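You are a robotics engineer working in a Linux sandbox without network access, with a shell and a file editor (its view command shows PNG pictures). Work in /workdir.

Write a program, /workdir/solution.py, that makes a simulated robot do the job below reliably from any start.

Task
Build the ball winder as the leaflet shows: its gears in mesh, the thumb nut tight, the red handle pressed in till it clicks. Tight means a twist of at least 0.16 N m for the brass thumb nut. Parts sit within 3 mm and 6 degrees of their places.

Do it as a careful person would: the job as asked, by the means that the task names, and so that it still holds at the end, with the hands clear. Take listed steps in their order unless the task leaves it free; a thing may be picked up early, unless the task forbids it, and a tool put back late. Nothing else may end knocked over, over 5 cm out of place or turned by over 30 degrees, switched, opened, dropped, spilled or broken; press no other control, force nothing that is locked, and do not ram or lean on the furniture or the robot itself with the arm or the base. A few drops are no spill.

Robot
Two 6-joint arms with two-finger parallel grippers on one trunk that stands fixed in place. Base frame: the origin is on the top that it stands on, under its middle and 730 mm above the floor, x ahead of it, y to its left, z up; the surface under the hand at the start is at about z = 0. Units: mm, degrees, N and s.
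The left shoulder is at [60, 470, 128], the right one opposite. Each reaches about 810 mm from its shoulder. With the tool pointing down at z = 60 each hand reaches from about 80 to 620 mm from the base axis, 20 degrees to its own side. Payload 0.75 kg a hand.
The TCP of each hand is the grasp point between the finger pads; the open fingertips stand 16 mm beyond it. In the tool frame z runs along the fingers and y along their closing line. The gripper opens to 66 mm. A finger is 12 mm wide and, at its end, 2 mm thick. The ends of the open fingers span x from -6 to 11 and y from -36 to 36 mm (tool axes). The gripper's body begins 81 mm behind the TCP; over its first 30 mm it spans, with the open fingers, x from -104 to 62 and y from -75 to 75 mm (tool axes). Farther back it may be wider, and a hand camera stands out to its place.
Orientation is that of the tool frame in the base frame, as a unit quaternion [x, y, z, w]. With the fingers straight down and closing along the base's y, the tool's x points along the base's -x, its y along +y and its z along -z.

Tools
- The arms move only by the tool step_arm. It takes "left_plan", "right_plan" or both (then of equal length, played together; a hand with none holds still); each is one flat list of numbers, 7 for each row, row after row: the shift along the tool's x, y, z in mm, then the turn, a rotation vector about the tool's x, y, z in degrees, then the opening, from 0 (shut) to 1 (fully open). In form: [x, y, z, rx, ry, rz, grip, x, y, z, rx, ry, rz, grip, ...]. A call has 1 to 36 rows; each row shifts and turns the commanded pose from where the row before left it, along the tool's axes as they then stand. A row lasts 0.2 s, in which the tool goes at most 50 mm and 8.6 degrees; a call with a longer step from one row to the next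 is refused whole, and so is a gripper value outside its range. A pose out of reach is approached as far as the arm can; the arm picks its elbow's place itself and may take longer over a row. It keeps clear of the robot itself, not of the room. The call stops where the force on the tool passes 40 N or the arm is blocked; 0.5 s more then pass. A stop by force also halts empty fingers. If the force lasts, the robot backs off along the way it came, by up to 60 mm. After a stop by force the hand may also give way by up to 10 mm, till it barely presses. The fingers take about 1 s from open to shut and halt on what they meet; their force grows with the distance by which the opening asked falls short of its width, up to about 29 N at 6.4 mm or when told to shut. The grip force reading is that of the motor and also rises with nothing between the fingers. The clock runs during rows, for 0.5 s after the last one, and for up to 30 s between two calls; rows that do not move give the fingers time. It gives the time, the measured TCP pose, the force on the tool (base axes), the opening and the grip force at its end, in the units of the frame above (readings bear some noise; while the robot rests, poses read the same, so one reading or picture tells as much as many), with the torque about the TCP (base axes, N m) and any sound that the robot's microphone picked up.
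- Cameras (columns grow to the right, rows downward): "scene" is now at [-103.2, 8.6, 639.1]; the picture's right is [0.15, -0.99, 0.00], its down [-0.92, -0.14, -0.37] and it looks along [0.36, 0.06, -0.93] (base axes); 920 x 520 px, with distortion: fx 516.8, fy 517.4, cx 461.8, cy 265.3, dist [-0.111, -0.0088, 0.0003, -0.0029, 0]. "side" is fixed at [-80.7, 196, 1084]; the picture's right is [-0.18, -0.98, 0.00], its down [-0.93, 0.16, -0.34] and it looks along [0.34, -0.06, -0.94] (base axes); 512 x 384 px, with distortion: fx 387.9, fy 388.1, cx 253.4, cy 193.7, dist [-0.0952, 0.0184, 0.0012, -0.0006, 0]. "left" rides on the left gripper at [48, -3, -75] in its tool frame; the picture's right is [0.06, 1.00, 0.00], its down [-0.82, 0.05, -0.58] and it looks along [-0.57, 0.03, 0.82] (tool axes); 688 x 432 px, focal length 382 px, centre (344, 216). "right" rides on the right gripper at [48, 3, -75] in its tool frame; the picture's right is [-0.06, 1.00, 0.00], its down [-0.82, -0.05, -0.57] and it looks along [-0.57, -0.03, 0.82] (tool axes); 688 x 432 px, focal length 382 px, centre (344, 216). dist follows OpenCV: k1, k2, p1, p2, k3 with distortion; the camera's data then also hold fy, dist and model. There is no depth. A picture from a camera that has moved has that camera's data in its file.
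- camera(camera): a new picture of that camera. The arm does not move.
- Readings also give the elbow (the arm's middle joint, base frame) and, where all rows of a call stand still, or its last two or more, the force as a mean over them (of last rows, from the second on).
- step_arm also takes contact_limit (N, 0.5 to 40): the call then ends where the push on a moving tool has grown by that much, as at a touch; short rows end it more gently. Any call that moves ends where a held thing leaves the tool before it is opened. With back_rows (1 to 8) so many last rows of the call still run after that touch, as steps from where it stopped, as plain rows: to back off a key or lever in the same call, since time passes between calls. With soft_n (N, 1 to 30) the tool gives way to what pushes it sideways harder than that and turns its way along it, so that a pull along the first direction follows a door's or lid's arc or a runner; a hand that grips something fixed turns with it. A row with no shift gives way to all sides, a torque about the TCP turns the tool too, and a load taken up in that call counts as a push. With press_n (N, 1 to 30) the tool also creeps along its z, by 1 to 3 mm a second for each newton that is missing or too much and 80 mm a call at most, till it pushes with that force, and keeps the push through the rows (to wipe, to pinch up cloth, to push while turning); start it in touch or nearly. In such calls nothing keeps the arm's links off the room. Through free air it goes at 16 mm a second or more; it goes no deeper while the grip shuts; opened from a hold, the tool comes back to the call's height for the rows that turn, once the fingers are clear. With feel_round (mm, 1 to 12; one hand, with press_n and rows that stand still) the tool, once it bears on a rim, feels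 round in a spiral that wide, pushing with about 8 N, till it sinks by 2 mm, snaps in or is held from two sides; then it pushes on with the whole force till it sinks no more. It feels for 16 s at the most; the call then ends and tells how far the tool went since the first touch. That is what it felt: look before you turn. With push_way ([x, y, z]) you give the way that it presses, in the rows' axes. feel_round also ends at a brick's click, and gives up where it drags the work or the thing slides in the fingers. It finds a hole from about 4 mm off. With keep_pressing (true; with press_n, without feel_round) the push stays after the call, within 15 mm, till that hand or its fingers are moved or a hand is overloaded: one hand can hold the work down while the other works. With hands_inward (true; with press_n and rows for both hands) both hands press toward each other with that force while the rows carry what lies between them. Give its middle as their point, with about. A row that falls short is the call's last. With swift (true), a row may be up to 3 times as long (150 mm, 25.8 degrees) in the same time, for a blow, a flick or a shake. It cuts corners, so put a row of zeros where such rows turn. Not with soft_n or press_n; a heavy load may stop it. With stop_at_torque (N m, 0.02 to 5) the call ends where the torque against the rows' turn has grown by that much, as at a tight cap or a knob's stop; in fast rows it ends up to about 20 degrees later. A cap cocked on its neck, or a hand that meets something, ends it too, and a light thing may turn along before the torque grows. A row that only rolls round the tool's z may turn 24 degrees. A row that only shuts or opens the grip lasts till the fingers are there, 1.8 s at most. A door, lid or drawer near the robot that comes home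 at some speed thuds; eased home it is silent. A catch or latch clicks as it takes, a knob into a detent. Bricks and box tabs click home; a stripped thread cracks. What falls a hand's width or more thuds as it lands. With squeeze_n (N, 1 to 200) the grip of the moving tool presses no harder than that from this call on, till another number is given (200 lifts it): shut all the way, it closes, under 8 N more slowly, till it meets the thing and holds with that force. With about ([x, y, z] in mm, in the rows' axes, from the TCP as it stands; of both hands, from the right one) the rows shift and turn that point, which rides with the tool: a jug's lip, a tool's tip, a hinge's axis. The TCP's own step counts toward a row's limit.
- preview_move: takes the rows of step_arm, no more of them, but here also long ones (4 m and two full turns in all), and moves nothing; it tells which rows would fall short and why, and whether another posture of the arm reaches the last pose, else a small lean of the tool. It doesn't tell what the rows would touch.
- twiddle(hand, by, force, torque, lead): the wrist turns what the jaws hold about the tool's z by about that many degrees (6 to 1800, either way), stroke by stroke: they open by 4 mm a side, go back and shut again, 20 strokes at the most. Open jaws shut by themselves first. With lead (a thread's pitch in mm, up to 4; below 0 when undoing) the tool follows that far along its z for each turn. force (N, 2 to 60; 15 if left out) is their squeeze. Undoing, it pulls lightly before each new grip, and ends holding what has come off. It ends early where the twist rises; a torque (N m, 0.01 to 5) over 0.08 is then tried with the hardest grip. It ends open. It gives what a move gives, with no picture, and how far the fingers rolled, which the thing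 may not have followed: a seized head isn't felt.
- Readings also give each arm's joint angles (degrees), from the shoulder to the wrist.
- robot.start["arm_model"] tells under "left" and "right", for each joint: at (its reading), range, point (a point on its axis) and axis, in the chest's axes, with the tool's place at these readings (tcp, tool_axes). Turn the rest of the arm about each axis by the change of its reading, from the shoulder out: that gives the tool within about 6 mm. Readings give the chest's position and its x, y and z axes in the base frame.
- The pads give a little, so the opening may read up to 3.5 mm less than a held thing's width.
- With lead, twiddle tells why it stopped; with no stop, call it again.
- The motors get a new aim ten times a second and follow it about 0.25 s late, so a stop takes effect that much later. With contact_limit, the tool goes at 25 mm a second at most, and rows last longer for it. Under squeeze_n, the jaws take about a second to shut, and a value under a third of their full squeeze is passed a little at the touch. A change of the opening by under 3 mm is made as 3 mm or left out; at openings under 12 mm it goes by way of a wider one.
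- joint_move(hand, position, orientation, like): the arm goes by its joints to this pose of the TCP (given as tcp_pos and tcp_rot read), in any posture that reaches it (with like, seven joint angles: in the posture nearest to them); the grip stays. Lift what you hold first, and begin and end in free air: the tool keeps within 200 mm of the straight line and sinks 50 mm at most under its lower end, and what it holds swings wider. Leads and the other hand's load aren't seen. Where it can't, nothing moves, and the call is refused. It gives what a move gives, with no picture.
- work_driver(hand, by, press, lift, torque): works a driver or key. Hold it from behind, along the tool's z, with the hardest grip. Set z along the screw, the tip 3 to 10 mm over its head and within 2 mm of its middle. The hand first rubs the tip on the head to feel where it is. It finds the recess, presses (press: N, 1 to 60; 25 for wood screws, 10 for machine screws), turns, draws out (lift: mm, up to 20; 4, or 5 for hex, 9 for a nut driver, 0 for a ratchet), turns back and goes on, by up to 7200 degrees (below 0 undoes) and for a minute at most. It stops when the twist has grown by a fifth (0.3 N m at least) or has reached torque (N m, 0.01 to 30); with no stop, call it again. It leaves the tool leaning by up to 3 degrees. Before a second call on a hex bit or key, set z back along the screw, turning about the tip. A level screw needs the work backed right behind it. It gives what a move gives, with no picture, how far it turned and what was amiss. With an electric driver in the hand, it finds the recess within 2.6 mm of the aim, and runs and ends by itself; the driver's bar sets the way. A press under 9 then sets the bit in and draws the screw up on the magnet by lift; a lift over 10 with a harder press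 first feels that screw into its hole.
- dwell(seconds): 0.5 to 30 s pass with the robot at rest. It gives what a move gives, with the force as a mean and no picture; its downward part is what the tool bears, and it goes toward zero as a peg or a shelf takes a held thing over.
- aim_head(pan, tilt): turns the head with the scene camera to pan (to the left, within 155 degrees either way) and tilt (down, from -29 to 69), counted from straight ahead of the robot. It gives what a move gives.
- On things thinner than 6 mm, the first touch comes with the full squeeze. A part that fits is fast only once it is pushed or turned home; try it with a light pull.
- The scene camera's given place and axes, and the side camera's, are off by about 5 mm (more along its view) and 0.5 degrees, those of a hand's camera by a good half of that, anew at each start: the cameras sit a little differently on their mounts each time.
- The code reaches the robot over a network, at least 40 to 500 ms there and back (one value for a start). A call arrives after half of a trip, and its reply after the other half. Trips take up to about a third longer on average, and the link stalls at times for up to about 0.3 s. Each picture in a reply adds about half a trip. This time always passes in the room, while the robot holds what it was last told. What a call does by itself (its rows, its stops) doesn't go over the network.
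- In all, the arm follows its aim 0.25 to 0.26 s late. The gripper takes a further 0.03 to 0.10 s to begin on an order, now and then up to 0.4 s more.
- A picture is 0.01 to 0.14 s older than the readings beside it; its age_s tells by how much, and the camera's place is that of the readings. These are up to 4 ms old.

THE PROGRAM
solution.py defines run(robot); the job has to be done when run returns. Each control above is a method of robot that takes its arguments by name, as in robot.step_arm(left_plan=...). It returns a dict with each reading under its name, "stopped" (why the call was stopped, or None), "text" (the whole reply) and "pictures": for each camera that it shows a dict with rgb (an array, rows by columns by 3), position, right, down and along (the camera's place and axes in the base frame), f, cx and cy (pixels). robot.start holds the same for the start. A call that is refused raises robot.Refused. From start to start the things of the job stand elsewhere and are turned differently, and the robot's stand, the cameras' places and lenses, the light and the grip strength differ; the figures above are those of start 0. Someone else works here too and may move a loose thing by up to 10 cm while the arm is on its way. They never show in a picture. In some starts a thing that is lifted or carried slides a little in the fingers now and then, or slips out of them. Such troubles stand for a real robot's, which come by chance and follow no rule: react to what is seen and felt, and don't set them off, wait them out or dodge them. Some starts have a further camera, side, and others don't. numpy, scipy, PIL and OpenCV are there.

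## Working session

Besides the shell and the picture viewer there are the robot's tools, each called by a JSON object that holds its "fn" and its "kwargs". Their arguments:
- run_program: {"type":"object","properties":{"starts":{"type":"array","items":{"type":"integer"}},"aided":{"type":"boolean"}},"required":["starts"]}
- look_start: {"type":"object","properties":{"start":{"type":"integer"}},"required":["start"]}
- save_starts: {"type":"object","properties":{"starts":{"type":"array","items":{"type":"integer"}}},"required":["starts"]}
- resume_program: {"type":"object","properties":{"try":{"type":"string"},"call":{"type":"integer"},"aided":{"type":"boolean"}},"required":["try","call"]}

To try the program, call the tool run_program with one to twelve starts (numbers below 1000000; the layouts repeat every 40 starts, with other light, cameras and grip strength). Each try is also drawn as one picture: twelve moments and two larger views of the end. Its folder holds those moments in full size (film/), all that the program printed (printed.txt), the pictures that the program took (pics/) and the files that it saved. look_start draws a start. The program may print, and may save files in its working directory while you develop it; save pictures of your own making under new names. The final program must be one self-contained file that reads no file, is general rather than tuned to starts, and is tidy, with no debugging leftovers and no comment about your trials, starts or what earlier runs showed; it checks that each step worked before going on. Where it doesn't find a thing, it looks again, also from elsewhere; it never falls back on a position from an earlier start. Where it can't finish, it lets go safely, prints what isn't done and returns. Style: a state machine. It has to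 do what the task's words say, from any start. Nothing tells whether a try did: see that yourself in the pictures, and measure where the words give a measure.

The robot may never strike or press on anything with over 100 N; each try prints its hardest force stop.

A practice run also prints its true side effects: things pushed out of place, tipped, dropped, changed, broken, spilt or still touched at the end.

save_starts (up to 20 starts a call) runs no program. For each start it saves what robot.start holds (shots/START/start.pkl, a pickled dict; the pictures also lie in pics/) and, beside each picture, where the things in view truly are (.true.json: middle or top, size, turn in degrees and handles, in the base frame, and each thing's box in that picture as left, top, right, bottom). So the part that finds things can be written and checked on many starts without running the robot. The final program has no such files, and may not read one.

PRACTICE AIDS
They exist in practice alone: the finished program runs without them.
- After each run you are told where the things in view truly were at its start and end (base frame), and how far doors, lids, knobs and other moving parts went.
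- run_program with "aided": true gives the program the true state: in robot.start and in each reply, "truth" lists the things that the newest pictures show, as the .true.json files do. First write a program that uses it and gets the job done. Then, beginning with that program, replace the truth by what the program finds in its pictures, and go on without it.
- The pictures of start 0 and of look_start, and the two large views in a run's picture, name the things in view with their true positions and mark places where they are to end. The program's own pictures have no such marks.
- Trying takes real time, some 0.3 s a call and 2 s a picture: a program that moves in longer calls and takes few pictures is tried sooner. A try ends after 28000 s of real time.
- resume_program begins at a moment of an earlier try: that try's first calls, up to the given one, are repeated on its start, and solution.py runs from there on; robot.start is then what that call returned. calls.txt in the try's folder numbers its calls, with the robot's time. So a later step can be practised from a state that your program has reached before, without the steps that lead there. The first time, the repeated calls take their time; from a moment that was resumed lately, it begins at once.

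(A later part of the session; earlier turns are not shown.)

View /workdir/view/a.png

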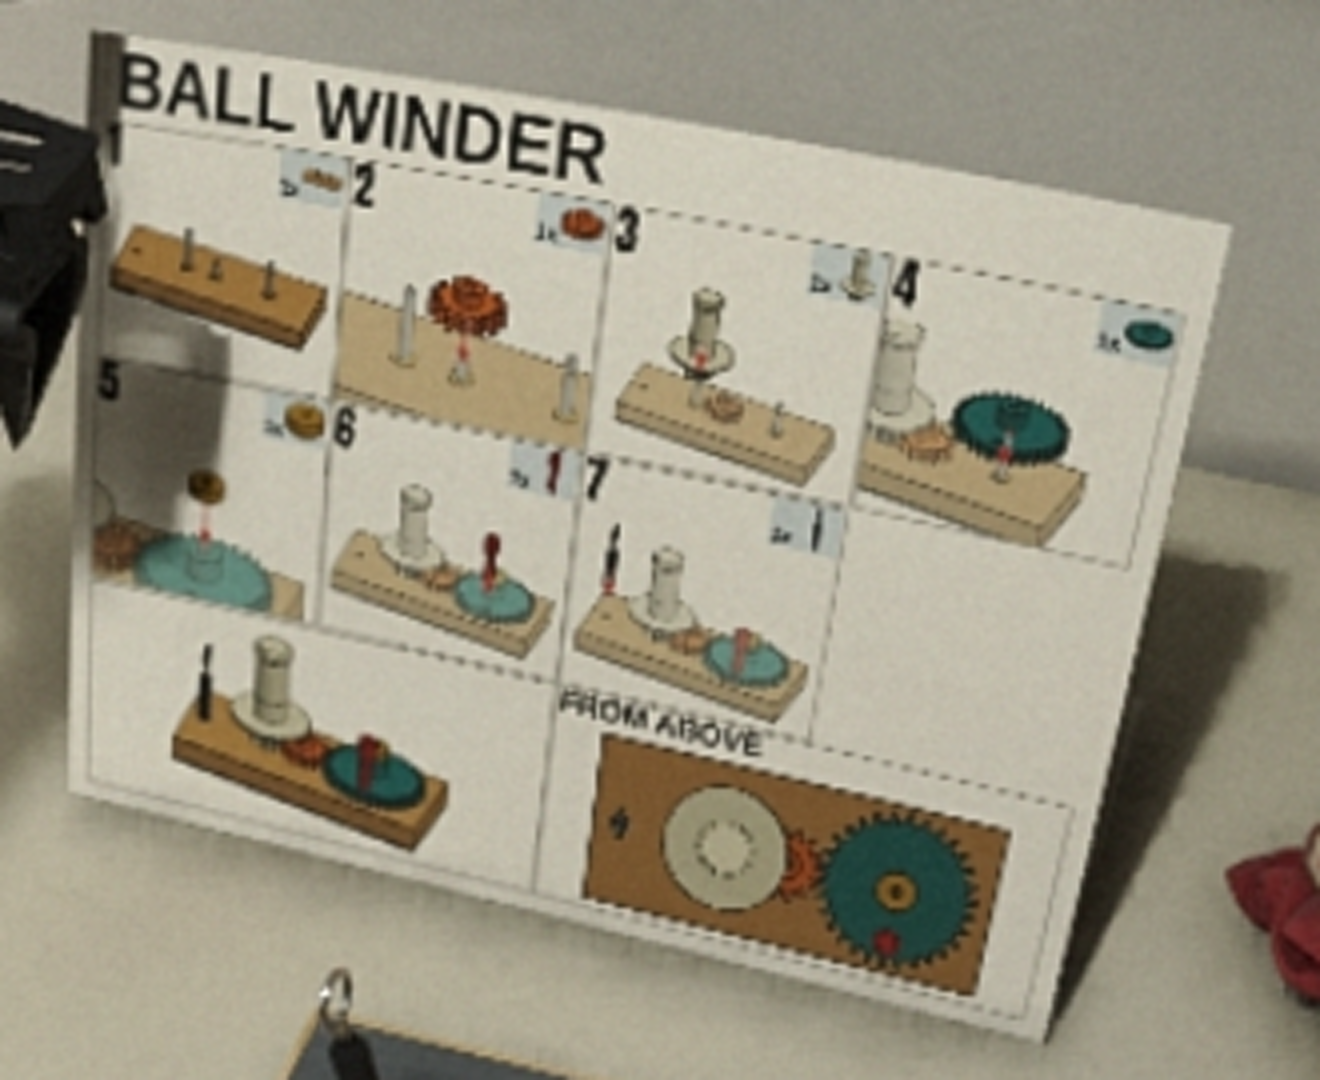

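View /workdir/view/b.png

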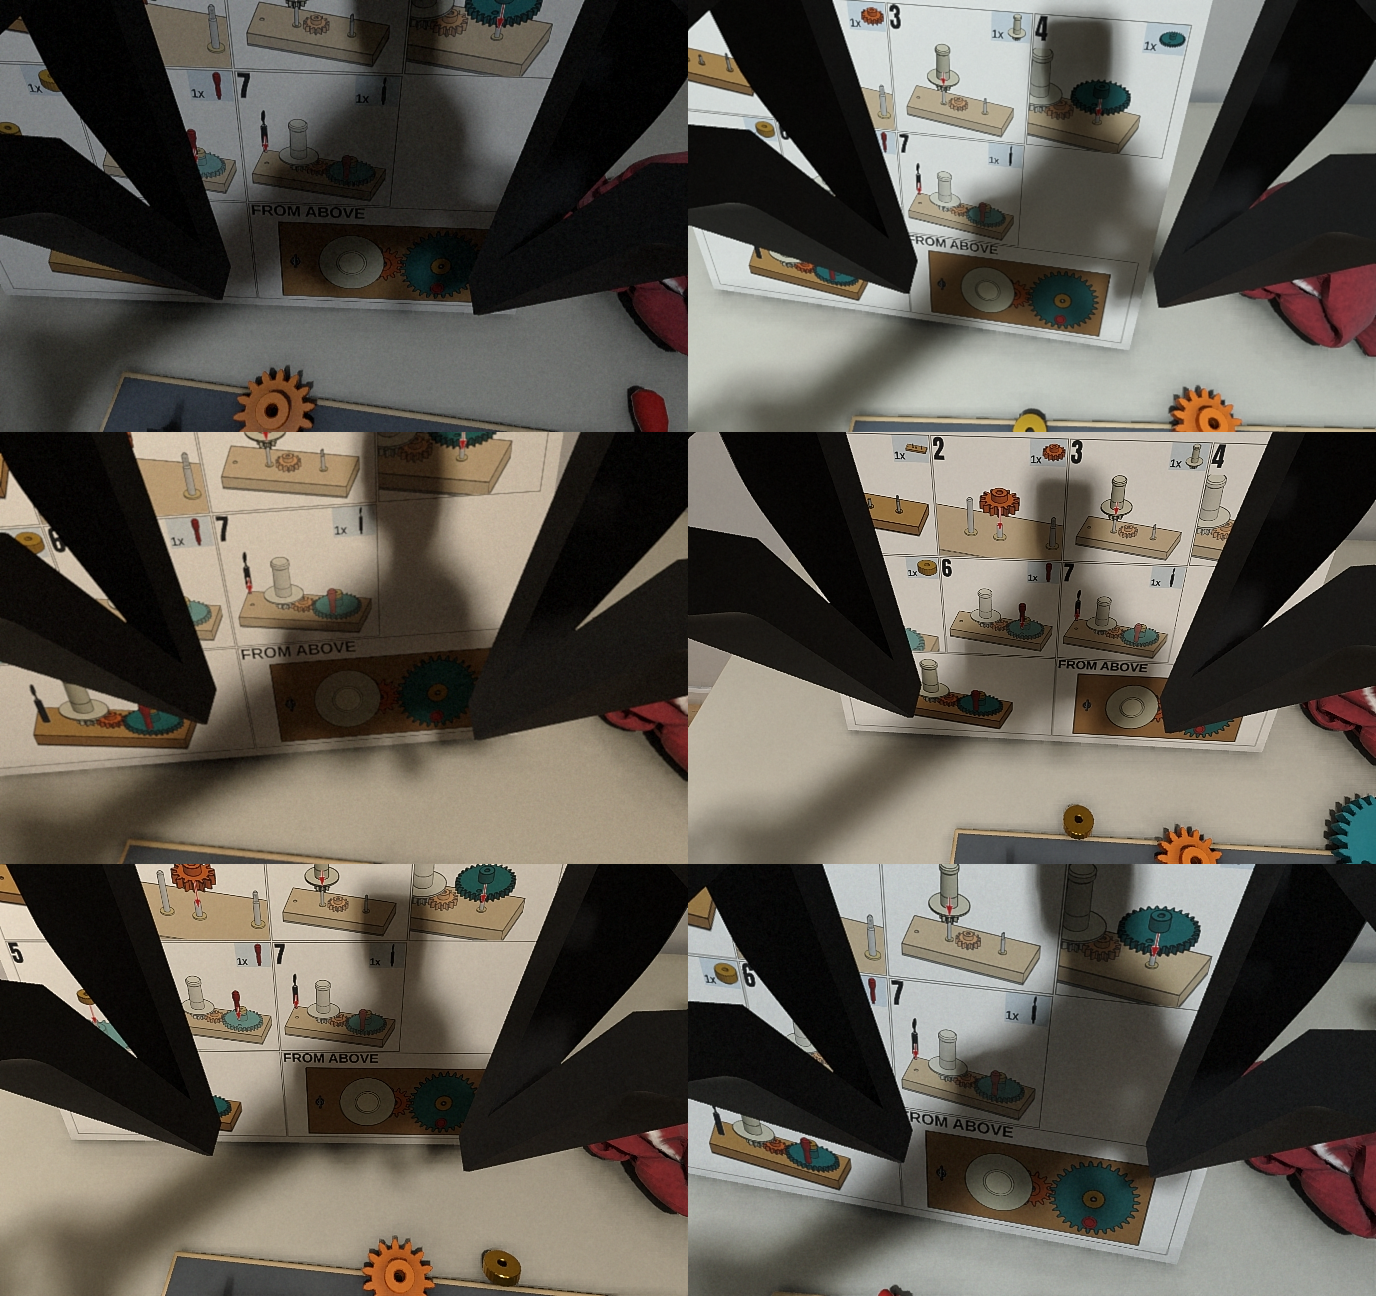

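```bash
cd /workdir; cat > solution.py <<'EOF'
import numpy as np, time, os, pickle
from scipy.spatial.transform import Rotation as Rot
def pose(r,h):
    return np.array(r[h+'_tcp_pos']), Rot.from_quat(r[h+'_tcp_rot'])
def run(robot):
    print(os.getcwd(), os.listdir('.'), os.path.exists('/workdir/shots'), [a for a in dir(robot) if not a.startswith('_')])
    print(robot.start.keys())
    print(robot.start.get('truth'))
    def show(tag,r,h='right'):
        print(tag, r['t'], r[h+'_tcp_pos'], np.round((Rot.from_quat(r[h+'_tcp_rot'])*Rot.from_quat([0,1,0,0]).inv()).as_rotvec(degrees=True),1), r[h+'_force'], r[h+'_torque'], r[h+'_grip_width'], list(r['pictures']), r['stopped'])
    t=time.time()
    r=robot.step_arm(right_plan=[0,0,0,0,0,0,1]); show('zero',r); print(r['text']); print(time.time()-t)
    for i in range(3):
        t=time.time(); r=robot.step_arm(right_plan=[0,0,0,0,0,0,1]); show('zero',r); print(time.time()-t)
    for d in ([40,0,0],[40,0,0],[0,40,0],[0,40,0],[0,0,40],[0,0,40]):
        r=robot.step_arm(right_plan=d+[0,0,0,1]); show(str(d),r)
    t=time.time(); r=robot.dwell(seconds=1); show('dwell',r); print(time.time()-t)
    for d in [[1,0,0]]*5+[[-1,0,0]]*5+[[0,1,0]]*5+[[0,-1,0]]*5+[[0,0,-1]]*5+[[0,0,1]]*5:
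        r=robot.step_arm(right_plan=d+[0,0,0,1]); show(str(d),r)
    t=time.time(); r=robot.preview_move(right_plan=[0,0,100,0,0,0,1, 0,0,0,0,90,0,1]); print(r); print(time.time()-t)
    t=time.time(); r=robot.camera(camera='scene'); print(r['text'], r.keys()); print(time.time()-t)
    t=time.time(); r=robot.aim_head(pan=0,tilt=65); print(r['text'], r['pictures'].keys()); print(time.time()-t)
    t=time.time(); r=robot.joint_move(hand='right',position=[200,-150,200],orientation=[0,1,0,0]); print(r['text'], r['pictures'].keys()); print(time.time()-t)
    t=time.time(); r=robot.step_arm(right_plan=[0,0,0,0,0,0,1]); show('zero',r); print(r.get('truth'))
EOF
```

```text
(no output)
```

{"fn": "run_program", "kwargs": {"starts": [0], "aided": true}}

```text
start 0: the program ran to its end; ended at 41 s after 46 calls; force stops 0; side effects: none; picture: runs/003_start0/film.png
truly, at the start (base frame, mm): small gear middle [258.0, -145.0, 20.0], turned 78.0 degrees; yarn spindle middle [124.0, 282.0, 67.0], turned 71.0 degrees; crank wheel middle [150.0, -205.0, 24.0], turned -90.0 degrees; yarn guide middle [250.0, 270.0, 63.0], turned -90.0 degrees; brass thumb nut middle [234.0, -64.0, 16.0], turned -77.0 degrees; crank handle middle [203.0, 212.0, 17.0], turned 112.0 degrees; ball winder leaflet middle [460.0, 300.0, 133.0], turned -90.0 degrees; red jumper middle [466.0, -107.0, 24.0], its own corners (two of the hem, then the upper outer ends) [[479.0, -11.0, 5.0], [554.0, -193.0, 3.0], [491.0, -150.0, 8.0], [411.0, -112.0, 3.0]], the middle of its top edge [532.0, -83.0, 1.0], 20% lying open
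truly, at the end (base frame, mm): small gear middle [258.0, -145.0, 20.0], turned 78.0 degrees; yarn spindle middle [124.0, 282.0, 67.0], turned 71.0 degrees; crank wheel middle [150.0, -205.0, 24.0], turned -90.0 degrees; yarn guide middle [250.0, 270.0, 63.0], turned -90.0 degrees; brass thumb nut middle [234.0, -64.0, 16.0], turned -77.0 degrees; crank handle middle [203.0, 212.0, 17.0], turned 112.0 degrees; ball winder base middle [145.0, 25.0, 49.0], turned -90.0 degrees; winder project board middle [190.0, 20.0, 14.0], turned -90.0 degrees; ball winder leaflet middle [460.0, 300.0, 133.0], turned -90.0 degrees; red jumper middle [466.0, -107.0, 24.0], its own corners (two of the hem, then the upper outer ends) [[479.0, -11.0, 5.0], [554.0, -193.0, 3.0], [491.0, -150.0, 8.0], [411.0, -112.0, 3.0]], the middle of its top edge [532.0, -83.0, 1.0], 20% lying open

head pan, tilt: [0.0, 65.1] dict_keys([])
0.8171963691711426
t: 40.4
left_tcp_pos: [396.9, 470.4, 301.3]
left_tcp_rot: [0.001, 1.0, 0.0, -0.006]
left_force: [2.3, 0.3, 3.0]
left_torque: [-0.09, 0.2, 0.0]
left_grip_width: 66.0
left_gripper_force: 0.1
left_joint angles: [-0.1, -2.2, 0.0, 78.5, 0.0, 104.4, -0.2]
left_elbow: [108.0, 470.1, 429.8]
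right_tcp_pos: [199.8, -154.6, 196.0]
right_tcp_rot: [-0.001, 1.0, -0.006, -0.003]
right_force: [-3.7, -8.8, -3.6]
right_torque: [-0.21, 0.14, 0.02]
right_grip_width: 66.0
right_gripper_force: 0.0
right_joint angles: [66.1, -1.9, 0.0, 98.4, 0.0, 84.3, 66.0]
right_elbow: [80.0, -424.1, 429.9]
chest position: [-0.1, -0.0, 128.0]
chest axes: [[1.0, 0.0, 0.0], [0.0, 1.0, 0.0], [0.0, 0.0, 1.0]]
head pan, tilt: [0.0, 65.1] dict_keys([])
0.7724628448486328
zero 41.3 [198.9, -153.4, 196.0] [-0.7  0.3  0.1] [-3.3, -9.6, -3.5] [-0.25, 0.16, 0.02] 66.0 [] None
[{'name': 'small gear', 'centre': [258.0, -145.0, 20.0], 'size': [55.0, 54.0, 22.0], 'yaw': 78.0, 'tilt': 0, 'foot_top_z': [9.0, 31.0]}, {'name': 'yarn spindle', 'centre': [124.0, 282.0, 67.0], 'size': [88.0, 88.0, 115.0], 'yaw': 71.0, 'tilt': 0, 'foot_top_z': [9.0, 124.0]}, {'name': 'crank wheel', 'centre': [150.0, -205.0, 24.0], 'size': [111.0, 111.0, 30.0], 'yaw': -90.0, 'tilt': 0, 'foot_top_z': [9.0, 39.0]}, {'name': 'yarn guide', 'centre': [250.0, 270.0, 63.0], 'size': [14.0, 23.0, 105.0], 'yaw': -90.0, 'tilt': 0, 'foot_top_z': [11.0, 116.0]}, {'name': 'brass thumb nut', 'centre': [234.0, -64.0, 16.0], 'size': [27.0, 27.0, 14.0], 'yaw': -77.0, 'tilt': 0, 'foot_top_z': [9.0, 23.0]}, {'name': 'crank handle', 'centre': [203.0, 212.0, 17.0], 'size': [19.0, 19.0, 71.0], 'yaw': 112.0, 'tilt': 86, 'foot_top_z': [3.0, 31.0]}, {'name': 'ball winder base', 'centre': [145.0, 25.0, 49.0], 'size': [280.0, 120.0, 80.0], 'yaw': -90.0, 'tilt': 0, 'foot_top_z': [9.0, 89.0]}, {'name': 'winder project board', 'centre': [190.0, 20.0, 14.0], 'size': [600.0, 230.0, 27.0], 'yaw': -90.0, 'tilt': 0, 'foot_top_z': [0.0, 27.0]}, {'name': 'ball winder leaflet', 'centre': [460.0, 300.0, 133.0], 'size': [420.0, 193.0, 265.0], 'yaw': -90.0, 'tilt': 0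, 'foot_top_z': [0.0, 265.0]}, {'name': 'red jumper', 'centre': [466.0, -107.0, 24.0], 'corners': [[369.0, -166.0, 2.0], [544.0, -206.0, 2.0], [540.0, -59.0, 3.0], [421.0, -38.0, 13.0]], 'top_z': 88.0, 'own_corners': [[479.0, -11.0, 5.0], [554.0, -193.0, 3.0], [491.0, -150.0, 8.0], [411.0, -112.0, 3.0]], 'lies_open': 0.2, 'neck': [532.0, -83.0, 1.0]}]
```

```bash
cd /workdir; ls -R runs/003_start0 | head -40; cut -c1-220 runs/003_start0/printed.txt | head -100; head -5 runs/003_start0/calls.txt
```

```text
runs/003_start0:
calls.txt
film
film.png
pics
printed.txt
solution.py

runs/003_start0/film:
00_0s.png
01_6s.png
02_11s.png
03_11s.png
04_16s.png
05_21s.png
06_27s.png
07_32s.png
08_38s.png
09_38s.png
10_38s.png
11_41s.png

runs/003_start0/pics:
000_left.json
000_left.png
000_right.json
000_right.png
000_scene.json
000_scene.png
000_side.json
000_side.png
050_scene.json
050_scene.png
/workdir/runs/003_start0 ['.link', 'solution.py', 'printed.txt', 'pics'] True ['Refused', 'start']
dict_keys(['stopped', 'text', 't', 'left_tcp_pos', 'left_tcp_rot', 'left_force', 'left_torque', 'left_grip_width', 'left_gripper_force', 'left_joint angles', 'left_elbow', 'right_tcp_pos', 'right_tcp_rot', 'right_force',
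[{'name': 'small gear', 'centre': [258.0, -145.0, 20.0], 'size': [55.0, 54.0, 22.0], 'yaw': 78.0, 'tilt': 0, 'foot_top_z': [9.0, 31.0]}, {'name': 'yarn spindle', 'centre': [124.0, 282.0, 67.0], 'size': [88.0, 88.0, 115.0
zero 0.9 [326.4, -317.4, 306.3] [-0.3  0.3 -0.2] [2.0, 1.0, 2.3] [-0.13, 0.12, -0.04] 66.0 [] None
t: 0.9
left_tcp_pos: [396.9, 470.4, 301.3]
left_tcp_rot: [0.001, 1.0, -0.001, -0.006]
left_force: [1.2, -0.1, 1.9]
left_mean force: [1.86, 0.55, 2.17]
left_torque: [-0.1, 0.19, -0.03]
left_grip_width: 66.0
left_gripper_force: 0.0
left_joint angles: [-0.1, -2.2, 0.0, 78.5, 0.1, 104.4, -0.2]
left_elbow: [108.0, 470.1, 429.8]
right_tcp_pos: [326.4, -317.4, 306.3]
right_tcp_rot: [0.002, 1.0, -0.003, -0.003]
right_force: [2.0, 1.0, 2.3]
right_mean force: [1.77, 1.02, 2.05]
right_torque: [-0.13, 0.12, -0.04]
right_grip_width: 66.0
right_gripper_force: 0.0
right_joint angles: [29.8, -7.9, 0.0, 83.9, 0.0, 104.6, 30.0]
right_elbow: [75.0, -460.9, 432.9]
right joints allow a turn about the tool's z of: [140.0, -200.0]
chest position: [-0.1, -0.0, 128.0]
chest axes: [[1.0, 0.0, 0.0], [0.0, 1.0, 0.0], [0.0, 0.0, 1.0]]
head pan, tilt: [8.7, 68.6]
0.563652753829956
zero 1.9 [326.4, -317.4, 306.3] [-0.3  0.3 -0.2] [2.1, 1.0, 2.3] [-0.19, 0.13, -0.05] 66.0 [] None
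0.660714864730835
zero 2.9 [326.4, -317.4, 306.3] [-0.3  0.3 -0.2] [1.2, 1.9, 2.4] [-0.16, 0.11, -0.01] 66.0 [] None
0.5581274032592773
zero 3.7 [326.4, -317.4, 306.3] [-0.3  0.3 -0.2] [2.5, 1.1, 2.1] [-0.18, 0.08, -0.03] 66.0 [] None
0.5476176738739014
[40, 0, 0] 4.6 [290.2, -316.2, 304.0] [-0.6  0.9 -0.2] [8.3, 4.0, 7.1] [-0.07, -0.02, -0.01] 66.0 [] None
[40, 0, 0] 5.5 [248.2, -315.1, 306.3] [-0.3  0.5 -0.3] [6.1, 5.3, 5.0] [0.17, -0.26, 0.05] 66.0 [] None
[0, 40, 0] 6.4 [243.8, -279.7, 306.3] [-0.2  0.3 -0.3] [-5.3, -4.9, -6.3] [-0.23, 0.2, 0.04] 66.0 [] None
[0, 40, 0] 7.3 [244.7, -241.3, 306.4] [-0.3  0.3 -0.3] [-4.6, -6.9, -5.9] [-0.24, 0.22, 0.02] 66.0 [] None
[0, 0, 40] 8.2 [247.6, -235.3, 264.8] [-0.8  0.6 -0.2] [5.9, 6.5, 4.5] [-0.1, 0.16, 0.04] 66.0 [] None
[0, 0, 40] 9.1 [246.9, -236.0, 221.4] [-1.1  0.9 -0.2] [7.1, 8.7, 3.4] [-0.09, 0.18, 0.0] 66.0 [] None
dwell 10.8 [246.7, -236.2, 220.3] [-1.   0.9 -0.2] [7.5, 7.6, 3.8] [-0.17, 0.23, 0.02] 66.0 [] None
0.9379961490631104
[1, 0, 0] 11.6 [246.3, -236.1, 220.8] [-1.   0.8 -0.2] [6.7, 7.9, 2.7] [-0.01, 0.11, 0.05] 66.0 [] None
[1, 0, 0] 12.5 [245.9, -235.7, 220.9] [-1.   0.8 -0.2] [7.1, 7.8, 1.8] [0.1, 0.01, 0.04] 66.0 [] None
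[1, 0, 0] 13.4 [244.8, -235.3, 221.5] [-0.9  0.7 -0.2] [8.0, 8.1, 3.1] [0.1, -0.01, -0.01] 66.0 [] None
[1, 0, 0] 14.3 [244.2, -235.8, 221.3] [-0.9  0.7 -0.2] [8.0, 8.4, 2.8] [0.03, 0.0, 0.03] 66.0 [] None
[1, 0, 0] 15.2 [242.7, -235.9, 221.1] [-0.9  0.8 -0.2] [7.0, 8.0, 4.1] [-0.01, 0.1, 0.0] 66.0 [] None
[-1, 0, 0] 16.0 [242.6, -236.0, 221.0] [-1.   0.8 -0.2] [6.0, 6.8, 1.4] [0.13, 0.01, 0.04] 66.0 [] None
[-1, 0, 0] 17.0 [243.0, -236.2, 221.0] [-1.   0.8 -0.2] [2.7, 3.6, -2.0] [0.2, -0.12, 0.0] 66.0 [] None
[-1, 0, 0] 17.9 [243.2, -236.6, 221.0] [-1.   0.8 -0.2] [0.7, 2.3, -2.9] [0.11, 0.05, -0.04] 66.0 [] None
[-1, 0, 0] 18.8 [244.5, -237.5, 221.1] [-1.   0.8 -0.2] [-0.5, 0.4, -3.3] [0.01, -0.01, -0.02] 66.0 [] None
[-1, 0, 0] 19.7 [244.6, -237.6, 221.1] [-1.   0.8 -0.2] [-2.0, -2.2, -4.9] [0.04, 0.05, -0.01] 66.0 [] None
[0, 1, 0] 20.6 [245.4, -236.7, 222.5] [-0.8  0.6 -0.2] [-2.1, -2.9, -6.3] [0.27, -0.13, 0.0] 66.0 [] None
[0, 1, 0] 21.5 [245.5, -236.6, 222.7] [-0.7  0.6 -0.3] [-2.7, -3.0, -5.6] [0.18, -0.09, 0.02] 66.0 [] None
[0, 1, 0] 22.3 [245.4, -235.4, 223.7] [-0.6  0.5 -0.2] [-3.0, -5.2, -6.3] [0.21, -0.09, 0.07] 66.0 [] None
[0, 1, 0] 23.2 [245.2, -235.1, 224.4] [-0.5  0.5 -0.2] [-3.1, -3.9, -6.2] [0.2, -0.09, -0.01] 66.0 [] None
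[0, 1, 0] 24.1 [244.9, -234.8, 224.5] [-0.5  0.5 -0.2] [-3.0, -4.4, -5.1] [0.1, 0.0, 0.01] 66.0 [] None
[0, -1, 0] 25.0 [244.9, -234.8, 224.5] [-0.5  0.5 -0.2] [-1.8, -3.6, -3.6] [0.15, -0.01, 0.02] 66.0 [] None
[0, -1, 0] 25.9 [244.9, -234.8, 224.5] [-0.5  0.5 -0.2] [-1.8, -0.3, -2.1] [0.1, -0.01, -0.02] 66.0 [] None
[0, -1, 0] 26.7 [245.6, -235.4, 224.5] [-0.5  0.5 -0.3] [-2.3, -1.7, -2.2] [0.09, -0.02, -0.03] 66.0 [] None
[0, -1, 0] 27.6 [245.8, -235.5, 224.6] [-0.5  0.5 -0.3] [-0.6, 0.9, -1.4] [0.13, 0.0, -0.03] 66.0 [] None
[0, -1, 0] 28.5 [246.0, -235.9, 224.6] [-0.5  0.5 -0.2] [1.7, 3.0, -0.5] [0.27, -0.14, -0.02] 66.0 [] None
[0, 0, -1] 29.4 [246.0, -235.9, 224.6] [-0.5  0.5 -0.2] [1.7, 2.4, -1.4] [0.25, -0.1, -0.03] 66.0 [] None
[0, 0, -1] 30.3 [245.9, -236.8, 224.5] [-0.7  0.6 -0.2] [0.6, 2.2, -3.3] [0.26, -0.11, -0.05] 66.0 [] None
[0, 0, -1] 31.2 [245.5, -237.3, 224.5] [-0.8  0.7 -0.2] [-0.5, -0.3, -5.4] [0.26, -0.1, 0.01] 66.0 [] None
[0, 0, -1] 32.0 [245.6, -236.9, 225.5] [-0.8  0.7 -0.2] [-1.2, -2.4, -6.0] [0.26, -0.13, -0.03] 66.0 [] None
[0, 0, -1] 33.0 [245.2, -237.4, 226.3] [-0.9  0.7 -0.2] [-0.8, -1.6, -6.5] [0.25, -0.12, 0.02] 66.0 [] None
[0, 0, 1] 33.8 [245.2, -237.5, 226.3] [-0.9  0.7 -0.2] [-1.6, -1.3, -5.1] [0.18, -0.06, -0.02] 66.0 [] None
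[0, 0, 1] 34.7 [245.2, -237.5, 226.3] [-0.9  0.7 -0.2] [0.6, 0.3, -3.1] [-0.06, 0.09, 0.0] 66.0 [] None
[0, 0, 1] 35.7 [245.4, -237.2, 226.3] [-0.8  0.7 -0.2] [0.5, 2.6, 1.1] [-0.22, 0.2, 0.0] 66.0 [] None
[0, 0, 1] 36.6 [246.6, -236.7, 225.9] [-0.6  0.5 -0.2] [5.1, 6.8, 4.8] [-0.19, 0.22, 0.01] 66.0 [] None
[0, 0, 1] 37.5 [246.7, -236.5, 225.7] [-0.6  0.5 -0.2] [3.7, 5.5, 4.0] [-0.17, 0.21, -0.03] 66.0 [] None
{'stopped': None, 'text': 'right hand would fall short: row 2 (row 2: joint 5 at its end (1 is at the shoulder); short by 2.0 mm and 6.0 degrees; no clear posture reaches the last pose from here; it does with the tool tu
0.4228181838989258
taken dict_keys(['stopped', 'text', 'taken', 'truth', 'pictures'])
0.8306734561920166
t: 39.2
left_tcp_pos: [396.9, 470.4, 301.3]
left_tcp_rot: [0.001, 1.0, 0.0, -0.006]
left_force: [2.4, 0.6, 3.0]
left_torque: [-0.07, 0.19, -0.06]
left_grip_width: 66.0
left_gripper_force: 0.0
left_joint angles: [-0.1, -2.2, 0.0, 78.5, 0.0, 104.4, -0.2]
left_elbow: [108.0, 470.1, 429.8]
right_tcp_pos: [246.7, -236.5, 225.7]
right_tcp_rot: [0.002, 1.0, -0.005, -0.004]
right_force: [3.9, 5.8, 4.4]
right_torque: [-0.16, 0.19, 0.0]
right_grip_width: 66.0
right_gripper_force: 0.0
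right_joint angles: [51.3, -10.9, 0.0, 102.6, 0.1, 89.1, 51.5]
right_elbow: [61.0, -469.1, 434.1]
chest position: [-0.1, -0.0, 128.0]
chest axes: [[1.0, 0.0, 0.0], [0.0, 1.0, 0.0], [0.0, 0.0, 1.0]]
head pan, tilt: [0.0, 65.1] dict_keys([])
0.8171963691711426
t: 40.4
left_tcp_pos: [396.9, 470.4, 301.3]
left_tcp_rot: [0.001, 1.0, 0.0, -0.006]
1 0.9 s step_arm
2 1.9 s step_arm
3 2.9 s step_arm
4 3.7 s step_arm
5 4.6 s step_arm
```

```bash
cd /workdir; python3 -c "
import pickle,numpy as np
for i in range(0,40,3):
    s=pickle.load(open(f'shots/{i}/start.pkl','rb'))
    from scipy.spatial.transform import Rotation as Rot
    o=[]
    for h in ('left','right'):
        p=s['pictures'][h]; R=Rot.from_quat(s[h+'_tcp_rot']).as_matrix()
        o.append((p['f'],p['cx'],p['cy'],'dist' in p,np.round(R.T@(p['position']-s[h+'_tcp_pos']),1).tolist(),np.round(R.T@p['along'],3).tolist()))
    p=s['pictures']['scene']
    print(i,o,p['f'],p['cx'],p['dist'][:2])
"
cat > dev/explib.py <<'EOF'
import numpy as np, time, os, pickle
from scipy.spatial.transform import Rotation as Rot
DOWN=Rot.from_quat([0,1,0,0])
def ori(yaw=0,tilt=0,roll=0):
    # tilt>0: fingers point away from the camera side (camera gets lower, looks flatter)
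    return Rot.from_euler('z',yaw,degrees=True)*Rot.from_euler('y',-tilt,degrees=True)*Rot.from_euler('x',roll,degrees=True)*DOWN
class X:
    def __init__(s,robot):
        s.robot=robot; s.r=robot.start; s.log=[]; s.shots=[]
        s.cmd={h:s.pose(h) for h in ('left','right')}; s.grip={'left':1,'right':1}
    def pose(s,h): return np.array(s.r[h+'_tcp_pos'],float), Rot.from_quat(s.r[h+'_tcp_rot'])
    def call(s,name,**k):
        r=getattr(s.robot,name)(**k)
        if 'left_tcp_pos' in r: s.r=r
        s.log.append((name,k,{a:b for a,b in r.items() if a!='pictures'},{h:(c[0].copy(),c[1].as_quat()) for h,c in s.cmd.items()}))
        return r
    def rows(s,h,p,R,mm=40,deg=7,n=None,g=None):
        p0,R0=s.cmd[h]; p=np.array(p,float)
        if g is not None: s.grip[h]=g
        rv=(R0.inv()*R).as_rotvec()
        n=n or int(max(1,np.ceil(np.linalg.norm(p-p0)/mm),np.ceil(np.degrees(np.linalg.norm(rv))/deg)))
        out=[]
        for i in range(n):
            Ri=R0*Rot.from_rotvec(rv*i/n)
            out.append(list(Ri.inv().apply((p-p0)/n))+list(np.degrees(rv/n))+[s.grip[h]])
        s.cmd[h]=(p,R)
        return out
    def play(s,h,rows,**k):
        for i in range(0,len(rows),36):
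            r=s.call('step_arm',**{h+'_plan':[float(v) for row in rows[i:i+36] for v in row]},**k)
            if r['stopped']: print('STOP',r['stopped']); s.cmd[h]=s.pose(h); break
        return r
    def go(s,h,p,R=None,hold=1,mm=40,deg=7,g=None,**k):
        R=s.cmd[h][1] if R is None else R
        rows=s.rows(h,p,R,mm,deg,g=g)+[[0]*6+[s.grip[h]]]*hold
        return s.play(h,rows,**k)
    def shot(s,cam,tag=''):
        r=s.call('camera',camera=cam); p=r['pictures'][cam]
        s.shots.append(dict(cam=cam,tag=tag,pic=p,r={a:b for a,b in s.r.items() if a!='pictures'},truth=r.get('truth')))
        return p
    def show(s,tag,h):
        r=s.r; p,R=s.pose(h)
        print(tag,r['t'],p,'err',np.round(p-s.cmd[h][0],1),np.round((R*s.cmd[h][1].inv()).as_rotvec(degrees=True),1),r[h+'_force'],r[h+'_torque'],r[h+'_grip_width'],r[h+'_gripper_force'],r[h+'_joint angles'],r['stopped'])
    def save(s):
        pickle.dump(dict(log=s.log,shots=s.shots,model=s.robot.start.get('arm_model')),open('log.pkl','wb'))
EOF
cat > solution.py <<'EOF'
import sys; sys.path.insert(0,'/workdir/dev')
from explib import *
def run(robot):
    x=X(robot)
    def v(h,p,R,tag):
        x.go(h,p,R,hold=2); x.show(tag,h); x.shot(h,tag)
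    try:
        x.shot('scene')
        h='right'
        v(h,[150,-205,180],ori(60),'wheel')
        v(h,[150,-205,80],ori(60),'wheel')
        v(h,[150,-205,80],ori(60,-25),'wheel top')
        v(h,[150,-225,80],ori(80,35),'wheel side')
        v(h,[258,-145,110],ori(60),'gear')
        v(h,[258,-145,60],ori(60),'gear')
        v(h,[258,-145,60],ori(60,-25),'gear top')
        v(h,[258,-155,55],ori(60,35),'gear side')
        v(h,[234,-64,70],ori(60),'nut')
        v(h,[234,-64,45],ori(60),'nut')
        v(h,[234,-64,160],ori(60),'base')
        v(h,[145,-50,200],ori(90),'base')
        v(h,[145,-50,120],ori(90),'base')
        v(h,[145,-50,110],ori(0),'base')
        v(h,[145,20,110],ori(0),'base')
        v(h,[145,20,110],ori(60,-25),'base')
        v(h,[145,-55,105],ori(60,35),'base')
        v(h,[145,15,105],ori(60,35),'base')
        x.go(h,[200,-250,200],ori(40))
        h='left'
        x.go(h,[300,400,300],ori(-20))
        v(h,[124,282,220],ori(-70),'spindle')
        v(h,[124,282,160],ori(-70),'spindle')
        v(h,[200,212,200],ori(-30),'handle')
        v(h,[200,212,140],ori(0),'handle')
        v(h,[245,270,150],ori(-70),'guide')
        v(h,[245,270,150],ori(-50,30),'guide')
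        v(h,[145,140,160],ori(-60),'base')
        v(h,[145,140,80],ori(-60),'base')
        v(h,[145,70,120],ori(-60),'base')
        v(h,[145,70,120],ori(-60,35),'base')
        x.shot('scene')
    finally: x.save()
EOF
```

```text
0 [(382.4, 344.0, 216.0, False, [47.2, -3.5, -75.0], [-0.573, 0.036, 0.819]), (382.4, 344.0, 216.0, False, [47.7, 2.9, -75.6], [-0.572, -0.033, 0.82])] 516.8 461.8 [-0.111  -0.0088]
3 [(382.4, 344.0, 216.0, False, [47.1, -3.6, -75.1], [-0.572, 0.034, 0.819]), (382.4, 344.0, 216.0, False, [47.6, 3.1, -75.6], [-0.573, -0.035, 0.819])] 531.9 461.8 [-0.111  -0.0088]
6 [(382.4, 344.0, 216.0, False, [47.2, -3.7, -75.1], [-0.574, 0.034, 0.818]), (382.4, 344.0, 216.0, False, [47.6, 2.9, -75.6], [-0.573, -0.035, 0.819])] 517.0 461.8 [-0.111  -0.0088]
9 [(382.4, 344.0, 216.0, False, [46.8, -3.5, -75.1], [-0.574, 0.034, 0.818]), (382.4, 344.0, 216.0, False, [47.7, 3.1, -75.7], [-0.574, -0.036, 0.818])] 516.8 461.8 [-0.111  -0.0088]
12 [(382.4, 344.0, 216.0, False, [47.0, -3.9, -75.1], [-0.573, 0.036, 0.819]), (382.4, 344.0, 216.0, False, [47.8, 3.2, -76.0], [-0.573, -0.033, 0.819])] 529.0 461.8 [-0.111  -0.0088]
15 [(382.4, 344.0, 216.0, False, [47.0, -3.8, -75.3], [-0.573, 0.034, 0.819]), (382.4, 344.0, 216.0, False, [47.6, 2.8, -75.7], [-0.572, -0.034, 0.819])] 517.6 461.8 [-0.111  -0.0088]
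18 [(382.4, 344.0, 216.0, False, [46.7, -3.5, -75.0], [-0.574, 0.035, 0.818]), (382.4, 344.0, 216.0, False, [47.5, 2.9, -75.8], [-0.574, -0.033, 0.818])] 512.8 461.8 [-0.111  -0.0088]
21 [(382.4, 344.0, 216.0, False, [47.2, -4.1, -75.2], [-0.573, 0.036, 0.818]), (382.4, 344.0, 216.0, False, [47.7, 3.3, -75.7], [-0.572, -0.033, 0.819])] 514.1 461.8 [-0.111  -0.0088]
24 [(382.4, 344.0, 216.0, False, [46.9, -3.6, -75.1], [-0.574, 0.033, 0.818]), (382.4, 344.0, 216.0, False, [47.9, 3.0, -75.7], [-0.573, -0.037, 0.819])] 513.4 461.8 [-0.111  -0.0088]
27 [(382.4, 344.0, 216.0, False, [47.2, -3.7, -75.3], [-0.576, 0.034, 0.817]), (382.4, 344.0, 216.0, False, [47.6, 3.3, -75.8], [-0.574, -0.033, 0.818])] 515.0 461.8 [-0.111  -0.0088]
30 [(382.4, 344.0, 216.0, False, [46.8, -3.6, -74.9], [-0.572, 0.035, 0.82]), (382.4, 344.0, 216.0, False, [48.0, 3.1, -75.4], [-0.573, -0.035, 0.819])] 525.0 461.8 [-0.111  -0.0088]
33 [(382.4, 344.0, 216.0, False, [47.5, -4.0, -75.3], [-0.576, 0.035, 0.817]), (382.4, 344.0, 216.0, False, [47.4, 3.3, -75.2], [-0.577, -0.034, 0.816])] 532.7 461.8 [-0.111  -0.0088]
36 [(382.4, 344.0, 216.0, False, [47.1, -3.8, -75.0], [-0.574, 0.034, 0.818]), (382.4, 344.0, 216.0, False, [47.5, 3.3, -75.8], [-0.574, -0.036, 0.818])] 517.3 461.8 [-0.111  -0.0088]
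39 [(382.4, 344.0, 216.0, False, [47.0, -3.4, -75.2], [-0.573, 0.034, 0.819]), (382.4, 344.0, 216.0, False, [47.6, 3.0, -75.7], [-0.574, -0.034, 0.818])] 517.4 461.8 [-0.111  -0.0088]
```

{"fn": "run_program", "kwargs": {"starts": [0]}}

```text
start 0: the program ran to its end; ended at 73 s after 60 calls; force stops 0; side effects: none; picture: runs/004_start0/film.png
truly, at the start (base frame, mm): small gear middle [258.0, -145.0, 20.0], turned 78.0 degrees; yarn spindle middle [124.0, 282.0, 67.0], turned 71.0 degrees; crank wheel middle [150.0, -205.0, 24.0], turned -90.0 degrees; yarn guide middle [250.0, 270.0, 63.0], turned -90.0 degrees; brass thumb nut middle [234.0, -64.0, 16.0], turned -77.0 degrees; crank handle middle [203.0, 212.0, 17.0], turned 112.0 degrees; ball winder leaflet middle [460.0, 300.0, 133.0], turned -90.0 degrees; red jumper middle [466.0, -107.0, 24.0], its own corners (two of the hem, then the upper outer ends) [[479.0, -11.0, 5.0], [554.0, -193.0, 3.0], [491.0, -150.0, 8.0], [411.0, -112.0, 3.0]], the middle of its top edge [532.0, -83.0, 1.0], 20% lying open
truly, at the end (base frame, mm): small gear middle [258.0, -145.0, 20.0], turned 78.0 degrees; yarn spindle middle [124.0, 282.0, 67.0], turned 71.0 degrees; crank wheel middle [150.0, -205.0, 24.0], turned -90.0 degrees; yarn guide middle [250.0, 270.0, 63.0], turned -90.0 degrees; brass thumb nut middle [234.0, -64.0, 16.0], turned -77.0 degrees; crank handle middle [203.0, 212.0, 17.0], turned 112.0 degrees; ball winder base middle [145.0, 25.0, 49.0], turned -90.0 degrees; winder project board middle [190.0, 20.0, 14.0], turned -90.0 degrees; red jumper middle [466.0, -107.0, 24.0], its own corners (two of the hem, then the upper outer ends) [[479.0, -11.0,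 5.0], [554.0, -193.0, 3.0], [491.0, -150.0, 8.0], [411.0, -112.0, 3.0]], the middle of its top edge [532.0, -83.0, 1.0], 20% lying open; ball winder leaflet middle [460.0, 300.0, 133.0], turned -90.0 degrees
.7, 0.0, 89.0, -0.6, 75.0, -10.9] None
base 33.8 [146.3 -49.5 113.4] err [1.3 0.5 3.4] [ 0.2 -0.6  0.5] [0.7, 2.4, 4.7] [-0.28, -0.01, 0.08] 66.0 0.0 [78.7, 16.2, 0.0, 90.5, -0.6, 73.0, 78.4] None
base 35.6 [146.5  18.1 108.7] err [ 1.5 -1.9 -1.3] [-0.2 -0.6  0.3] [-2.4, -15.7, -2.4] [0.26, -0.12, 0.05] 66.0 0.1 [80.2, 29.7, 0.0, 70.1, -0.6, 80.4, 79.8] None
base 39.1 [146.8  18.8 108.8] err [ 1.8 -1.2 -1.2] [-0.2 -0.7 -0.4] [-5.5, -23.5, -4.5] [0.26, -0.12, -0.03] 66.0 0.0 [77.2, 54.6, 0.0, 28.4, 7.7, 120.8, 20.3] None
base 42.2 [147.9 -56.5  94.6] err [  2.9  -1.5 -10.4] [-1.8 -0.5 -0.3] [2.0, 12.0, -2.0] [-0.31, 0.0, -0.15] 66.0 0.0 [84.9, 2.1, 0.0, 121.2, -31.0, 29.7, 48.3] None
base 44.0 [148.1  11.1 101.3] err [ 3.1 -3.9 -3.7] [-0.4 -0.7 -0.3] [-0.3, -10.8, -1.3] [0.2, -0.02, 0.12] 66.0 0.0 [85.8, 12.1, 0.0, 106.5, -28.9, 32.9, 46.3] None
spindle 50.9 [125.  282.1 220.4] err [1.  0.1 0.4] [ 0.4 -0.8  0.2] [1.5, -4.5, 6.7] [0.29, 0.07, 0.05] 66.0 0.1 [71.8, -30.5, 0.0, 119.8, -0.9, 90.8, 1.9] None
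spindle 52.6 [125.4 281.1 163.7] err [ 1.4 -0.9  3.7] [-0.2 -1.  -0. ] [-0.1, 0.2, 6.9] [0.32, 0.07, 0.01] 66.0 0.0 [71.8, -29.6, 0.0, 130.2, -0.9, 79.1, 1.9] None
handle 55.2 [198.  213.5 197.2] err [-2.   1.5 -2.8] [ 0.5 -0.7 -0.6] [-5.4, 7.9, -6.4] [-0.21, -0.21, -0.06] 66.0 0.1 [62.3, -12.3, 0.0, 109.3, -0.8, 83.2, 31.8] None
handle 57.6 [201.5 211.3 142.8] err [ 1.5 -0.7  2.8] [ 0.  -1.1 -0.2] [0.6, -0.2, 5.8] [0.29, 0.09, -0.06] 66.0 0.1 [62.0, -9.9, 0.0, 117.6, -1.0, 71.8, 62.0] None
guide 61.1 [246.7 268.8 146.4] err [ 1.7 -1.2 -3.6] [ 1.  -0.3 -0. ] [6.1, -8.1, 1.1] [-0.08, -0.15, 0.01] 66.0 0.0 [47.8, -13.2, 0.0, 120.1, -0.9, 73.7, -22.0] None
guide 63.7 [246.1 269.9 148.7] err [ 1.1 -0.1 -1.3] [ 1.  -0.1  0.2] [7.3, -5.8, 3.2] [0.16, 0.28, -0.04] 66.0 0.1 [46.3, -32.4, 0.0, 139.9, 1.6, 43.2, -4.7] None
base 66.1 [145.2 142.5 157.7] err [ 0.2  2.5 -2.3] [ 0.8 -0.9  0.3] [-2.2, 11.0, -5.1] [-0.29, -0.15, -0.06] 66.0 0.0 [76.1, -1.9, 0.0, 105.9, -1.1, 76.7, 16.5] None
base 67.9 [147.1 138.2  80.4] err [ 2.1 -1.8  0.4] [ 0.3 -0.9  0.1] [0.9, -3.5, 5.3] [0.31, 0.06, 0.01] 66.0 0.1 [75.9, 3.8, 0.0, 114.7, -1.2, 61.5, 16.5] None
base 69.8 [148.8  73.5 116.7] err [ 3.8  3.5 -3.3] [ 0.8 -1.  -0. ] [-2.3, 12.6, -3.2] [-0.25, -0.11, -0.08] 66.0 0.0 [77.9, 12.3, 0.0, 95.5, -1.1, 72.6, 18.2] None
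base 72.2 [148.3  70.  109.9] err [  3.3   0.  -10.1] [ 1.9 -0.8  0.6] [1.4, -13.0, -0.8] [0.3, 0.01, 0.18] 66.0 0.1 [84.8, -1.7, 0.0, 122.5, -29.2, 32.0, 46.0] None
```

```bash
cd /workdir; cat > dev/mont.py <<'EOF'
import sys,pickle,cv2,numpy as np
def mont(ims,cols=2,scale=1.0,out='view/a.png',labels=None):
    h=max(i.shape[0] for i in ims); w=max(i.shape[1] for i in ims)
    T=[]
    for k,i in enumerate(ims):
        t=np.zeros((h,w,3),np.uint8); t[:i.shape[0],:i.shape[1]]=i
        if scale!=1: t=cv2.resize(t,None,fx=scale,fy=scale,interpolation=cv2.INTER_AREA if scale<1 else cv2.INTER_CUBIC)
        if labels: cv2.putText(t,str(labels[k]),(4,16),cv2.FONT_HERSHEY_SIMPLEX,0.5,(255,0,255),1)
        T.append(t)
    while len(T)%cols: T.append(T[0]*0)
    cv2.imwrite('/workdir/'+out,np.vstack([np.hstack(T[j:j+cols]) for j in range(0,len(T),cols)])[:,:,::-1])
if __name__=='__main__':
    L=pickle.load(open(sys.argv[1]+'/log.pkl','rb'))['shots']
    idx=eval(sys.argv[2])
    mont([L[i]['pic']['rgb'] for i in idx],int(sys.argv[3]),float(sys.argv[4]),sys.argv[5] if len(sys.argv)>5 else 'view/a.png',[f"{i} {L[i]['tag']}" for i in idx])
EOF
python3 dev/mont.py runs/004_start0 "range(1,11)" 3 1 view/a.png; python3 dev/mont.py runs/004_start0 "range(11,19)" 3 1 view/b.png;python3 dev/mont.py runs/004_start0 "range(19,29)" 3 1 view/c.png
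```

```text
(no output)
```

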